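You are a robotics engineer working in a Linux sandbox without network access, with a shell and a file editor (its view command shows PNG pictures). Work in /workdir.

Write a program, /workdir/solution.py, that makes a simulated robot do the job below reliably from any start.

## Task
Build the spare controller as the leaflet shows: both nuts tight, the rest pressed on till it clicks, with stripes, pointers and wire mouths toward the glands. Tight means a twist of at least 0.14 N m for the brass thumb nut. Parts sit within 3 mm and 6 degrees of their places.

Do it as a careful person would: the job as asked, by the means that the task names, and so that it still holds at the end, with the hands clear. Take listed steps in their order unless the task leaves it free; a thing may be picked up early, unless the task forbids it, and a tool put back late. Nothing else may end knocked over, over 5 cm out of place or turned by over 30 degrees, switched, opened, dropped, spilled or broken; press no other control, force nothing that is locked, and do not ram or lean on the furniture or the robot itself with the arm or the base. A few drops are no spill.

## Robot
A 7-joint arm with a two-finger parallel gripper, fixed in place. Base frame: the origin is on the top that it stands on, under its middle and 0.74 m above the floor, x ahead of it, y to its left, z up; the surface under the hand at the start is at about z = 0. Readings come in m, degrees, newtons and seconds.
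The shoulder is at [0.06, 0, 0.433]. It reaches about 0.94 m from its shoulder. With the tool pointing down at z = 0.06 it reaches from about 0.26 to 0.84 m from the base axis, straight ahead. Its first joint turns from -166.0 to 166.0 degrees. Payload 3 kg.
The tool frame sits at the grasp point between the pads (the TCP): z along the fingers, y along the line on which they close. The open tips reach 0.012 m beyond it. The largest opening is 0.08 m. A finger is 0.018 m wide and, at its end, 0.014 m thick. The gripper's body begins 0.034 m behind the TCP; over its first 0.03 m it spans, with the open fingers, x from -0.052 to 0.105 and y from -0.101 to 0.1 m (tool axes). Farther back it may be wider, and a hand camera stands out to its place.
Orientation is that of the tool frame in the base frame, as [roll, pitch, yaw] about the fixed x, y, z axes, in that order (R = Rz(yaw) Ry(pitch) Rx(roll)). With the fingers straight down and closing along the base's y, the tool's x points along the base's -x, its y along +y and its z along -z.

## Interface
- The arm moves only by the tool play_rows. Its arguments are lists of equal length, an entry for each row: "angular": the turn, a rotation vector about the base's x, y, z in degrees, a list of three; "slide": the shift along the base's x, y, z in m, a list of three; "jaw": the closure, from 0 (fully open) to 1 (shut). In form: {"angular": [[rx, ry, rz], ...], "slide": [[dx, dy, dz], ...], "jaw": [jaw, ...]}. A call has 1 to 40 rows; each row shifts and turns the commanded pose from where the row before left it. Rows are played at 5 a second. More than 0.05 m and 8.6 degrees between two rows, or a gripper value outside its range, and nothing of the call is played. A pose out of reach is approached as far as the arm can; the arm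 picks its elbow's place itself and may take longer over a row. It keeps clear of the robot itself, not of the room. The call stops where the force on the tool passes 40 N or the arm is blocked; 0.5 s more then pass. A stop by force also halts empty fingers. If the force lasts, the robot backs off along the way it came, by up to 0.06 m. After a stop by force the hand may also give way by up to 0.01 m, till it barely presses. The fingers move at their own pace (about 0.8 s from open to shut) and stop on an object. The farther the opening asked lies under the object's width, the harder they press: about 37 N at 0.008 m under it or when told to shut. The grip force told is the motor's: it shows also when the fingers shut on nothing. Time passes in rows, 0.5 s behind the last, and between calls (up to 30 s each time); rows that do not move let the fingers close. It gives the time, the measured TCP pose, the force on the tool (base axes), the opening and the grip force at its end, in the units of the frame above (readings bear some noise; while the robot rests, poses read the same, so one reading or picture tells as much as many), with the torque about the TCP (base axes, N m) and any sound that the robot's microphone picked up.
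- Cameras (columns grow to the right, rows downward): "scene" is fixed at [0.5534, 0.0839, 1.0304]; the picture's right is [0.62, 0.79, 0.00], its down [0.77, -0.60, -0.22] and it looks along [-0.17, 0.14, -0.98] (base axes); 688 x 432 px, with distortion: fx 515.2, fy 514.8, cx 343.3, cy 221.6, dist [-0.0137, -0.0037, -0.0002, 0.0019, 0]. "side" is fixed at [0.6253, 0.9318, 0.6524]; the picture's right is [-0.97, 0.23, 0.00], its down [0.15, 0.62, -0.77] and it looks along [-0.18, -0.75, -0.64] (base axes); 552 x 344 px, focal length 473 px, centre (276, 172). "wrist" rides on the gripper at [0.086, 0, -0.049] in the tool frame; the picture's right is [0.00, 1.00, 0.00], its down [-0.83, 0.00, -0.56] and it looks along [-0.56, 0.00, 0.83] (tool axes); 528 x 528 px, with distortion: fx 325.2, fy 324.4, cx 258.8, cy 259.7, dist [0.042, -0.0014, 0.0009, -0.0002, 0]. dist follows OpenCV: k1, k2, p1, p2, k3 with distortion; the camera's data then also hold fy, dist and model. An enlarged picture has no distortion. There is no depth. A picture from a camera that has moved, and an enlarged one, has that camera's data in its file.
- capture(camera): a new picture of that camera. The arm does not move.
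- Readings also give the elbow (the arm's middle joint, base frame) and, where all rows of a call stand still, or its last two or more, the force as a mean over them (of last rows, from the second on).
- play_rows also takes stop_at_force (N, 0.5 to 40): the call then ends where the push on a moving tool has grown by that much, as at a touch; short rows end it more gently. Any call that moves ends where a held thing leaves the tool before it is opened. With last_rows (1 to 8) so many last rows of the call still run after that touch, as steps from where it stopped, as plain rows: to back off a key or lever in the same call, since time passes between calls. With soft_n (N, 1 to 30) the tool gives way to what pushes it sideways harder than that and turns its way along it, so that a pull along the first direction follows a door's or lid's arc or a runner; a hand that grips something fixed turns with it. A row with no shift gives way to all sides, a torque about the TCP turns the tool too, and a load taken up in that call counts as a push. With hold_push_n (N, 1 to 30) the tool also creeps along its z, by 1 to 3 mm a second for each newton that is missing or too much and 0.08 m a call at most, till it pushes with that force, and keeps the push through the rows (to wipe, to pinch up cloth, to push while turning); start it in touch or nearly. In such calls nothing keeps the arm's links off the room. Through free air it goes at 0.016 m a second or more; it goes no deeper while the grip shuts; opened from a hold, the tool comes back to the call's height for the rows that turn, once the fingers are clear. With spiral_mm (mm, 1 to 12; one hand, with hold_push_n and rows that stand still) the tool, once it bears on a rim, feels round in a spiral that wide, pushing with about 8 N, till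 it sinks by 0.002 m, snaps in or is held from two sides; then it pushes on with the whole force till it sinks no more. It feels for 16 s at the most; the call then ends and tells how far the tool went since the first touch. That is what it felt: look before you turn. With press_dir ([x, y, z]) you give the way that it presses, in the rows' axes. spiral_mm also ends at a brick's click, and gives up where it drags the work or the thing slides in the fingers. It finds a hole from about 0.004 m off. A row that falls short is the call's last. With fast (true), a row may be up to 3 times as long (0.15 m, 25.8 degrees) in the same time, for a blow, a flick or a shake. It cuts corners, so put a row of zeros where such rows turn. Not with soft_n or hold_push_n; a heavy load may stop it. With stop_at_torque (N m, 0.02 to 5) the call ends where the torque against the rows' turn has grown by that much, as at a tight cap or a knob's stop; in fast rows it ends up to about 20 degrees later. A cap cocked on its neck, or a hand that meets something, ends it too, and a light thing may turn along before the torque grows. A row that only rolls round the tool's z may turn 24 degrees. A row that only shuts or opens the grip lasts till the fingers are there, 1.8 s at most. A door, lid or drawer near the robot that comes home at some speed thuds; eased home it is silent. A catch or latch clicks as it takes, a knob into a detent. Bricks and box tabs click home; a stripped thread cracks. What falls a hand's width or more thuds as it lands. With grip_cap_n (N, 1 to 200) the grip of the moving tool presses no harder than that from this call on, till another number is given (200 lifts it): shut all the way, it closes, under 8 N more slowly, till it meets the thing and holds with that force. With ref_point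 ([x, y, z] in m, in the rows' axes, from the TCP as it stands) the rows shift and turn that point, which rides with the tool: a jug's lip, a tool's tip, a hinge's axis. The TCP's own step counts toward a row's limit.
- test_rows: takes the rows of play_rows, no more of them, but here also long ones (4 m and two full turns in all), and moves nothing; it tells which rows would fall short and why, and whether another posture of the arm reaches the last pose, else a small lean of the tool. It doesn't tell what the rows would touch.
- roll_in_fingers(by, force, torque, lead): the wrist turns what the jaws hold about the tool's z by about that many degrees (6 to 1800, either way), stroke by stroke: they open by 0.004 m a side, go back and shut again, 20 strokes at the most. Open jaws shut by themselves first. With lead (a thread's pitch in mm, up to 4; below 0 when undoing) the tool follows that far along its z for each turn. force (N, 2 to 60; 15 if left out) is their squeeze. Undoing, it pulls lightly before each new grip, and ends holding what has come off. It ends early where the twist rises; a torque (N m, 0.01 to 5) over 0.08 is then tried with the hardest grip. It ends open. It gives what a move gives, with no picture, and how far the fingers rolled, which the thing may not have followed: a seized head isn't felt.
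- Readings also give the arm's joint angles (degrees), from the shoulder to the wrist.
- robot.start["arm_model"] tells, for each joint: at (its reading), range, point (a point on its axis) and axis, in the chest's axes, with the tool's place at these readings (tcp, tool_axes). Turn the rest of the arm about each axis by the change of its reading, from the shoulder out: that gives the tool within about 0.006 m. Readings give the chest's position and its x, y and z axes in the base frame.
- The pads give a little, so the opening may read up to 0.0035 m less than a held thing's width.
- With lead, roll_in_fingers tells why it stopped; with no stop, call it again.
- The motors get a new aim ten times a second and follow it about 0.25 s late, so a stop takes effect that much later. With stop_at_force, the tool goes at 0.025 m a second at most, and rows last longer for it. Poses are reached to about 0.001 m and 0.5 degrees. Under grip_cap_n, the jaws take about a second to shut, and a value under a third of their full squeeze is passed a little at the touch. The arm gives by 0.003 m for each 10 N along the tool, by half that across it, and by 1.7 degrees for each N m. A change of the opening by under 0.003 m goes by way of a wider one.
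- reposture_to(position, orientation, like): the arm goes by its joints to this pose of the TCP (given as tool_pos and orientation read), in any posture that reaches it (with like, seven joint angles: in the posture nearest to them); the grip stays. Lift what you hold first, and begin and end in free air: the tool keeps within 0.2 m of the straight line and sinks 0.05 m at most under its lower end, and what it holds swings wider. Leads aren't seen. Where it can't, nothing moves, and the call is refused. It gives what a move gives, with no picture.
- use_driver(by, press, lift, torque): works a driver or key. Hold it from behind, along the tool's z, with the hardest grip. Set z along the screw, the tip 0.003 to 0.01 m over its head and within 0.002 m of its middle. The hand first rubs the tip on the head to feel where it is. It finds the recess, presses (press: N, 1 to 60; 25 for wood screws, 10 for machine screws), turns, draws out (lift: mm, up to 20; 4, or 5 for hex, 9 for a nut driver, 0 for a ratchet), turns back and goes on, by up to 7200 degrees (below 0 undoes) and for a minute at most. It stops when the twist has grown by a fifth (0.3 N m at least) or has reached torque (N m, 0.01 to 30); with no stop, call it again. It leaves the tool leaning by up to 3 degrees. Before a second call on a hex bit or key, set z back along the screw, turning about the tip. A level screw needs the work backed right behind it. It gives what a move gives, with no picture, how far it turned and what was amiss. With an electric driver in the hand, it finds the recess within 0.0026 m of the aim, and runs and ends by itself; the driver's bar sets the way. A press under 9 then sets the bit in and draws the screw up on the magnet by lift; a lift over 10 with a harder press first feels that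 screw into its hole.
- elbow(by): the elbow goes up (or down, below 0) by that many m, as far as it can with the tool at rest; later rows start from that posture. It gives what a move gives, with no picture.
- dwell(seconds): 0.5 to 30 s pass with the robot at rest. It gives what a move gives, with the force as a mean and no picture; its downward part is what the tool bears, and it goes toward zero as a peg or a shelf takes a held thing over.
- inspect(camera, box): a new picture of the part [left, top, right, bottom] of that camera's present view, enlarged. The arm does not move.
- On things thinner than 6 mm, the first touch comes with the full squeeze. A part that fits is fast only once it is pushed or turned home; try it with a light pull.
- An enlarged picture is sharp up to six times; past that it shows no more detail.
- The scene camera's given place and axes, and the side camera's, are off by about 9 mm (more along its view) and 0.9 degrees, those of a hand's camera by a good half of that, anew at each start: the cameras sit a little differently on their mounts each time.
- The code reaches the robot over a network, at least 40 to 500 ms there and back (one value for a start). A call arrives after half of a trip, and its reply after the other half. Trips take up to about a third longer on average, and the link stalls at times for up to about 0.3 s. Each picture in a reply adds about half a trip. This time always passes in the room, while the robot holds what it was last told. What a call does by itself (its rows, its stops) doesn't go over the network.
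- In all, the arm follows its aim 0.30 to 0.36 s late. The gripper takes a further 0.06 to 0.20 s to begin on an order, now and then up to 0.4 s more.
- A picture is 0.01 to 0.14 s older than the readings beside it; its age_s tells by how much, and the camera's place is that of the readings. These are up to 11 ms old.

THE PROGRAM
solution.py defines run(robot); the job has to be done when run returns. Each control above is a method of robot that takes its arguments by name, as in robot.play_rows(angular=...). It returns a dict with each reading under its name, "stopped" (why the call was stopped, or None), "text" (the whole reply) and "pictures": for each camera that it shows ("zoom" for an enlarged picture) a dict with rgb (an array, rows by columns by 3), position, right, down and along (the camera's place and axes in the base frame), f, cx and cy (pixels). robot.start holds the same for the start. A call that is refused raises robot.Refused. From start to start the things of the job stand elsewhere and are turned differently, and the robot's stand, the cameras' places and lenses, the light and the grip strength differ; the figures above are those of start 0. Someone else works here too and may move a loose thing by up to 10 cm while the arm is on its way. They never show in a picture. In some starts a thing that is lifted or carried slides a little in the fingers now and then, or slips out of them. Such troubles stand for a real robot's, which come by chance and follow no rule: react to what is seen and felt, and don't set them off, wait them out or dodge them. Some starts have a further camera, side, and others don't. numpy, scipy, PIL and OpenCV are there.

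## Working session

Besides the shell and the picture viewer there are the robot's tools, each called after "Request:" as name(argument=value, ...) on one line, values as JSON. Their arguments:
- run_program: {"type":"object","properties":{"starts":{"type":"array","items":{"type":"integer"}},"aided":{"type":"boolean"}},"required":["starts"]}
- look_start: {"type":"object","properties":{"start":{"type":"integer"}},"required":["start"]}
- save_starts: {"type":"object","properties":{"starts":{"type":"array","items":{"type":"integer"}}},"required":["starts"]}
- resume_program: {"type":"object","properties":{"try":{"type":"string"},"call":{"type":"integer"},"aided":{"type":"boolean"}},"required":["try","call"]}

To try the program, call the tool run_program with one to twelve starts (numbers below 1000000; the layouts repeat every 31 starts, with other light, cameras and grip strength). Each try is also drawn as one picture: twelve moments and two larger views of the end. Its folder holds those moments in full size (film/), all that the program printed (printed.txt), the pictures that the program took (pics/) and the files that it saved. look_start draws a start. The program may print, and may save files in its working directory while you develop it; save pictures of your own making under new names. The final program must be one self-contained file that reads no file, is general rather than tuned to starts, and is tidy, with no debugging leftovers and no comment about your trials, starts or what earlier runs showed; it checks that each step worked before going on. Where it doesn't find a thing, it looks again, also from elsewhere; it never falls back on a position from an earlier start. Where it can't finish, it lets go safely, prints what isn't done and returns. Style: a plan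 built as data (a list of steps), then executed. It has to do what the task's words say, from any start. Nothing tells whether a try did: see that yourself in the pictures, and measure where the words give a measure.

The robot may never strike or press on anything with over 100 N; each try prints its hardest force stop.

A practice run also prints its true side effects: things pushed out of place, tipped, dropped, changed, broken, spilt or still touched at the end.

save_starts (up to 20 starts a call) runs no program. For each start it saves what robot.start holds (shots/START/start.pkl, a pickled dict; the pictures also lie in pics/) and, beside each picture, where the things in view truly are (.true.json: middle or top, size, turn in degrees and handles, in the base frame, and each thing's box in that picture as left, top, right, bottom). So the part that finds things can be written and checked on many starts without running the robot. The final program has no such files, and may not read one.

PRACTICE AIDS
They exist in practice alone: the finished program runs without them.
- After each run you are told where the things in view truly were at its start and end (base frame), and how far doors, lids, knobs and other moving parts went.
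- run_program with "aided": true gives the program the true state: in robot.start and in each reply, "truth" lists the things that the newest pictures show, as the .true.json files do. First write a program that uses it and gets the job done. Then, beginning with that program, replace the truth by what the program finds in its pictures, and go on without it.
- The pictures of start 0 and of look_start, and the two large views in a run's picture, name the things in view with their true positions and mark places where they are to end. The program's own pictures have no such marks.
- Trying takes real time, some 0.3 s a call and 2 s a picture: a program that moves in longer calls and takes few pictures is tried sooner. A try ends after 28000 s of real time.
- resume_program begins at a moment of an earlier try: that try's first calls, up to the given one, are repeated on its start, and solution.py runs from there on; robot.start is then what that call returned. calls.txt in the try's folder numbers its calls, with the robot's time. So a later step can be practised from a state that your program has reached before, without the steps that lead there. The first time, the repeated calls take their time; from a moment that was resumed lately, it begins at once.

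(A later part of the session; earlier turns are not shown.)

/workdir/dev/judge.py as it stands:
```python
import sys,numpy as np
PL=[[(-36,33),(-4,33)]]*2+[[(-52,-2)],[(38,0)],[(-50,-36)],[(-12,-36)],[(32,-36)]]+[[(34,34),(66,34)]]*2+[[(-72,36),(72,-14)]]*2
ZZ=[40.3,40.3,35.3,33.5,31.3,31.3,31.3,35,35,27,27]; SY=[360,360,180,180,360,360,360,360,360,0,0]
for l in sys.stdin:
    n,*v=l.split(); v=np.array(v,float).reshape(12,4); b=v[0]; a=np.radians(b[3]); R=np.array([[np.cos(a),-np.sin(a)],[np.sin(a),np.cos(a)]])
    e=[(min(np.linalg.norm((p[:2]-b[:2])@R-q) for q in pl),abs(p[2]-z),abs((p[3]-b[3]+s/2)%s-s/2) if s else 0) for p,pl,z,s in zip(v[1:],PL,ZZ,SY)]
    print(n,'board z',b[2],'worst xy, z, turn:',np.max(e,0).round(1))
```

View /workdir/runs/058_start197/film.png

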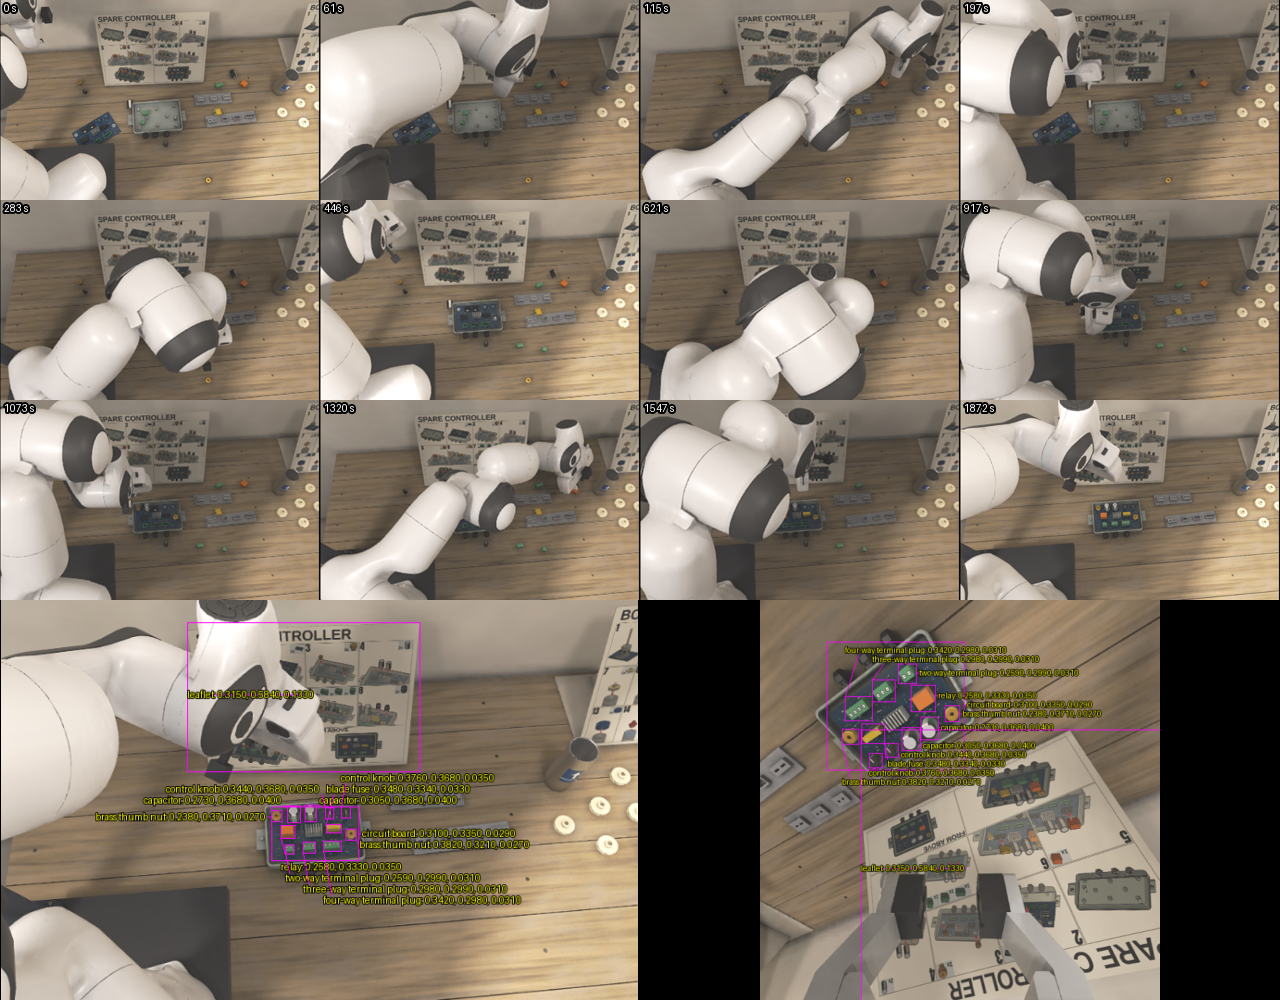

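View /workdir/runs/058_start186/film.png

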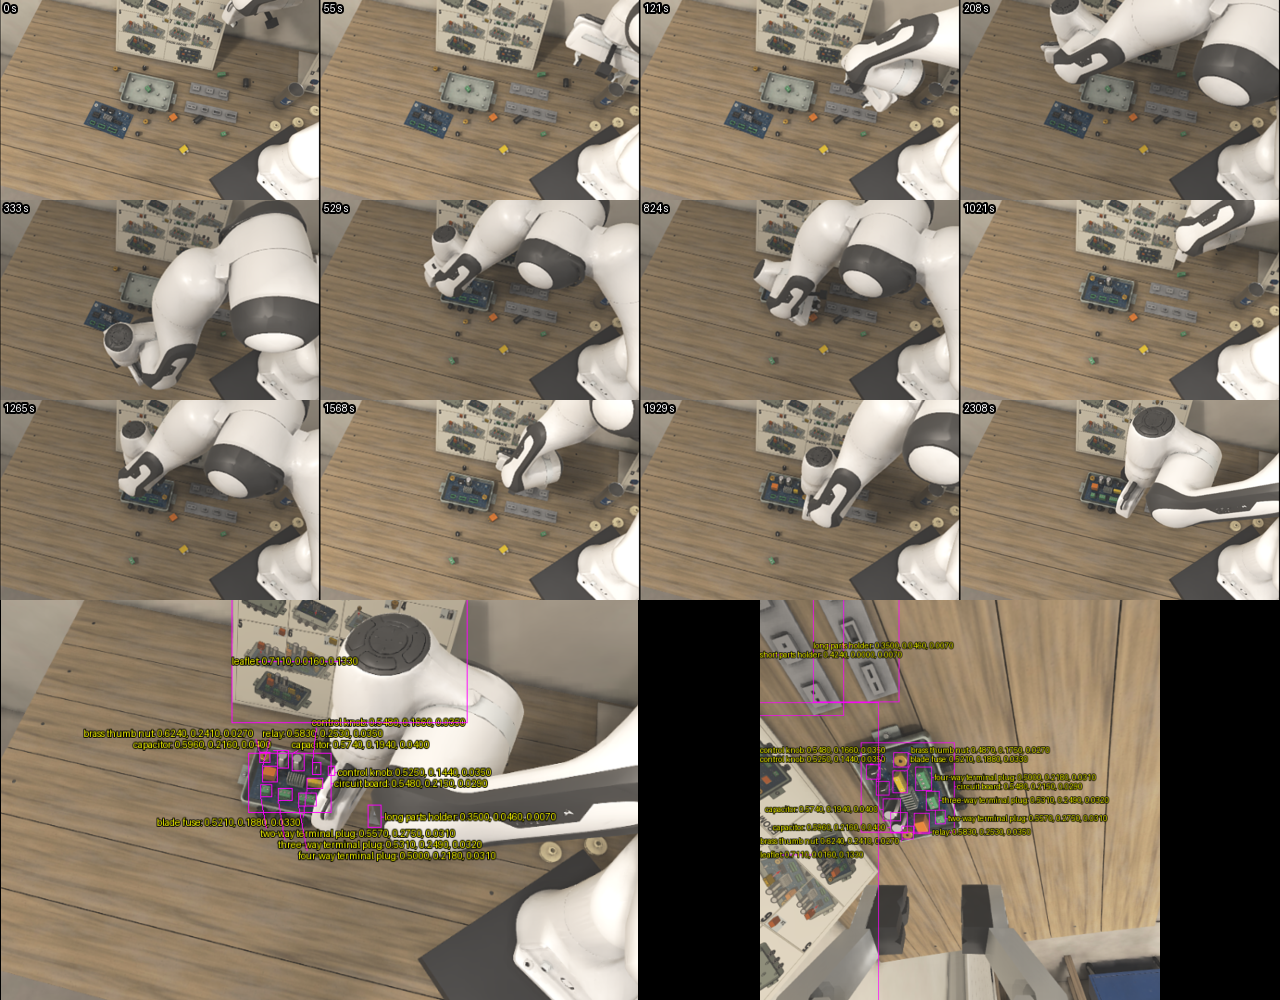

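```bash
cd /workdir; python dev/judge.py <<'E'
186 548 215 29 -135 574 194 40 -135 596 216 40 -135 583 253 35 -135 521 188 33 45 557 275 31 -135 531 249 32 -135 500 218 31 -135 525 144 35 -135 548 166 35 -134 487 175 27 85 624 241 27 -82
189 409 336 29 0 405 369 40 0 373 369 40 0 357 334 35 0 447 336 33 0 359 300 32 1 397 300 31 0 442 300 31 0 443 370 35 1 475 370 35 2 338 371 27 69 482 321 27 -53
191 410 335 29 0 406 367 40 0 374 367 40 0 358 332 36 -180 448 335 34 0 360 298 31 0 398 299 31 0 443 298 31 0 476 369 35 0 444 369 35 2 482 321 27 -16 338 371 27 172
192 335 441 29 -90 368 477 40 -90 368 445 40 -90 333 492 36 90 335 403 33 90 300 491 32 -90 299 453 31 -90 299 409 31 -90 369 375 35 -91 369 407 35 -91 321 368 27 81 371 512 27 -154
193 460 235 29 0 455 268 40 0 422 268 40 0 408 233 35 0 498 235 33 0 410 199 32 0 448 199 31 1 492 199 31 1 493 269 35 2 525 269 35 0 388 271 27 3 532 221 27 -90
194 456 -53 29 -45 454 -4 40 -45 476 -26 40 -45 418 -17 36 135 483 -80 34 -45 395 -43 31 -45 422 -70 31 -45 453 -101 31 -45 527 -76 35 -45 504 -53 35 -43 497 -114 27 -171 431 23 27 17
195 409 285 29 0 373 318 41 0 406 318 40 0 357 283 35 -180 447 285 34 0 359 250 32 0 398 249 31 0 442 249 31 0 443 319 35 1 475 320 35 1 338 321 27 147 482 271 27 177
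196 618 145 29 -135 667 146 40 -135 644 124 40 -135 654 183 36 45 591 118 33 45 628 206 31 -135 601 179 31 -135 570 148 31 -135 595 74 35 -136 618 96 35 -135 695 170 27 157 558 104 27 110
197 310 335 29 -1 305 368 40 -1 273 368 40 -1 258 333 35 179 348 334 33 -1 259 299 31 -1 298 299 31 -1 342 298 31 -1 376 368 35 4 344 368 35 -1 238 371 27 164 382 321 27 50
198 361 335 29 0 324 368 40 0 357 368 41 0 308 333 35 180 399 334 33 0 310 299 31 0 349 299 31 0 393 298 31 0 427 368 35 -2 395 368 35 1 432 321 27 -106 288 371 27 -153
217 547 215 29 -135 574 195 41 -135 596 218 40 -135 582 254 36 45 520 188 34 -135 557 276 31 -135 530 249 31 -135 500 218 31 -134 548 167 35 -134 525 144 35 -135 487 175 27 123 624 241 27 -93
E
grep -c "slipped" runs/058_*/printed.txt; cat runs/058_*/printed.txt | grep -v built | sed 's/^[^:]*: //' | sort | uniq -c; grep -n "0\.18" solution.py
```

```text
186 board z 29.0 worst xy, z, turn: [1.4 0.7 1. ]
189 board z 29.0 worst xy, z, turn: [1.4 0.7 2. ]
191 board z 29.0 worst xy, z, turn: [1.4 0.7 2. ]
192 board z 29.0 worst xy, z, turn: [1.  0.7 1. ]
193 board z 29.0 worst xy, z, turn: [2.  0.7 2. ]
194 board z 29.0 worst xy, z, turn: [1.  0.7 2. ]
195 board z 29.0 worst xy, z, turn: [1.  0.7 1. ]
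196 board z 29.0 worst xy, z, turn: [1.1 0.7 1. ]
197 board z 29.0 worst xy, z, turn: [1.7 0.5 5. ]
198 board z 29.0 worst xy, z, turn: [1.  0.7 2. ]
217 board z 29.0 worst xy, z, turn: [1.3 0.7 1. ]
runs/058_start186/printed.txt:0
runs/058_start189/printed.txt:0
runs/058_start191/printed.txt:1
runs/058_start192/printed.txt:3
runs/058_start193/printed.txt:1
runs/058_start194/printed.txt:1
runs/058_start195/printed.txt:1
runs/058_start196/printed.txt:0
runs/058_start197/printed.txt:0
runs/058_start198/printed.txt:2
runs/058_start217/printed.txt:2
      1 something is under the hand
      1 the 3-way plug wasn't caught by the fingers
      1 the capacitor doesn't sit in its place
      5 the capacitor has slipped out of the fingers
      1 the capacitor isn't where it was expected
      2 the capacitor isn't where it was put
      1 the circuit board has slipped out of the fingers
      1 the circuit board isn't where it was expected
      2 the circuit board leaves the fingers no room
      1 the fuse has slipped out of the fingers
      1 the knob has slipped out of the fingers
      2 the relay has slipped out of the fingers
      1 the relay isn't where it was expected
      1 the thumb nut has slipped out of the fingers
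867:    "grey": ((-0.09, -0.18, 0.1), (-0.085, -0.16, -0.15), 0.02, 0.2, 0.04),
1977:    TIGHT, NUT_GRIP = 0.18, 30  # the twist for a nut in N m, and a grip that slips before the thread could suffer
2069:        hold = Hold(kind, pose if support > 0.18 else arm.load.pose)
2070:        known = (sure or support > 0.18) and abs(arm.opening + 1 - hold.width) < 3.5
```

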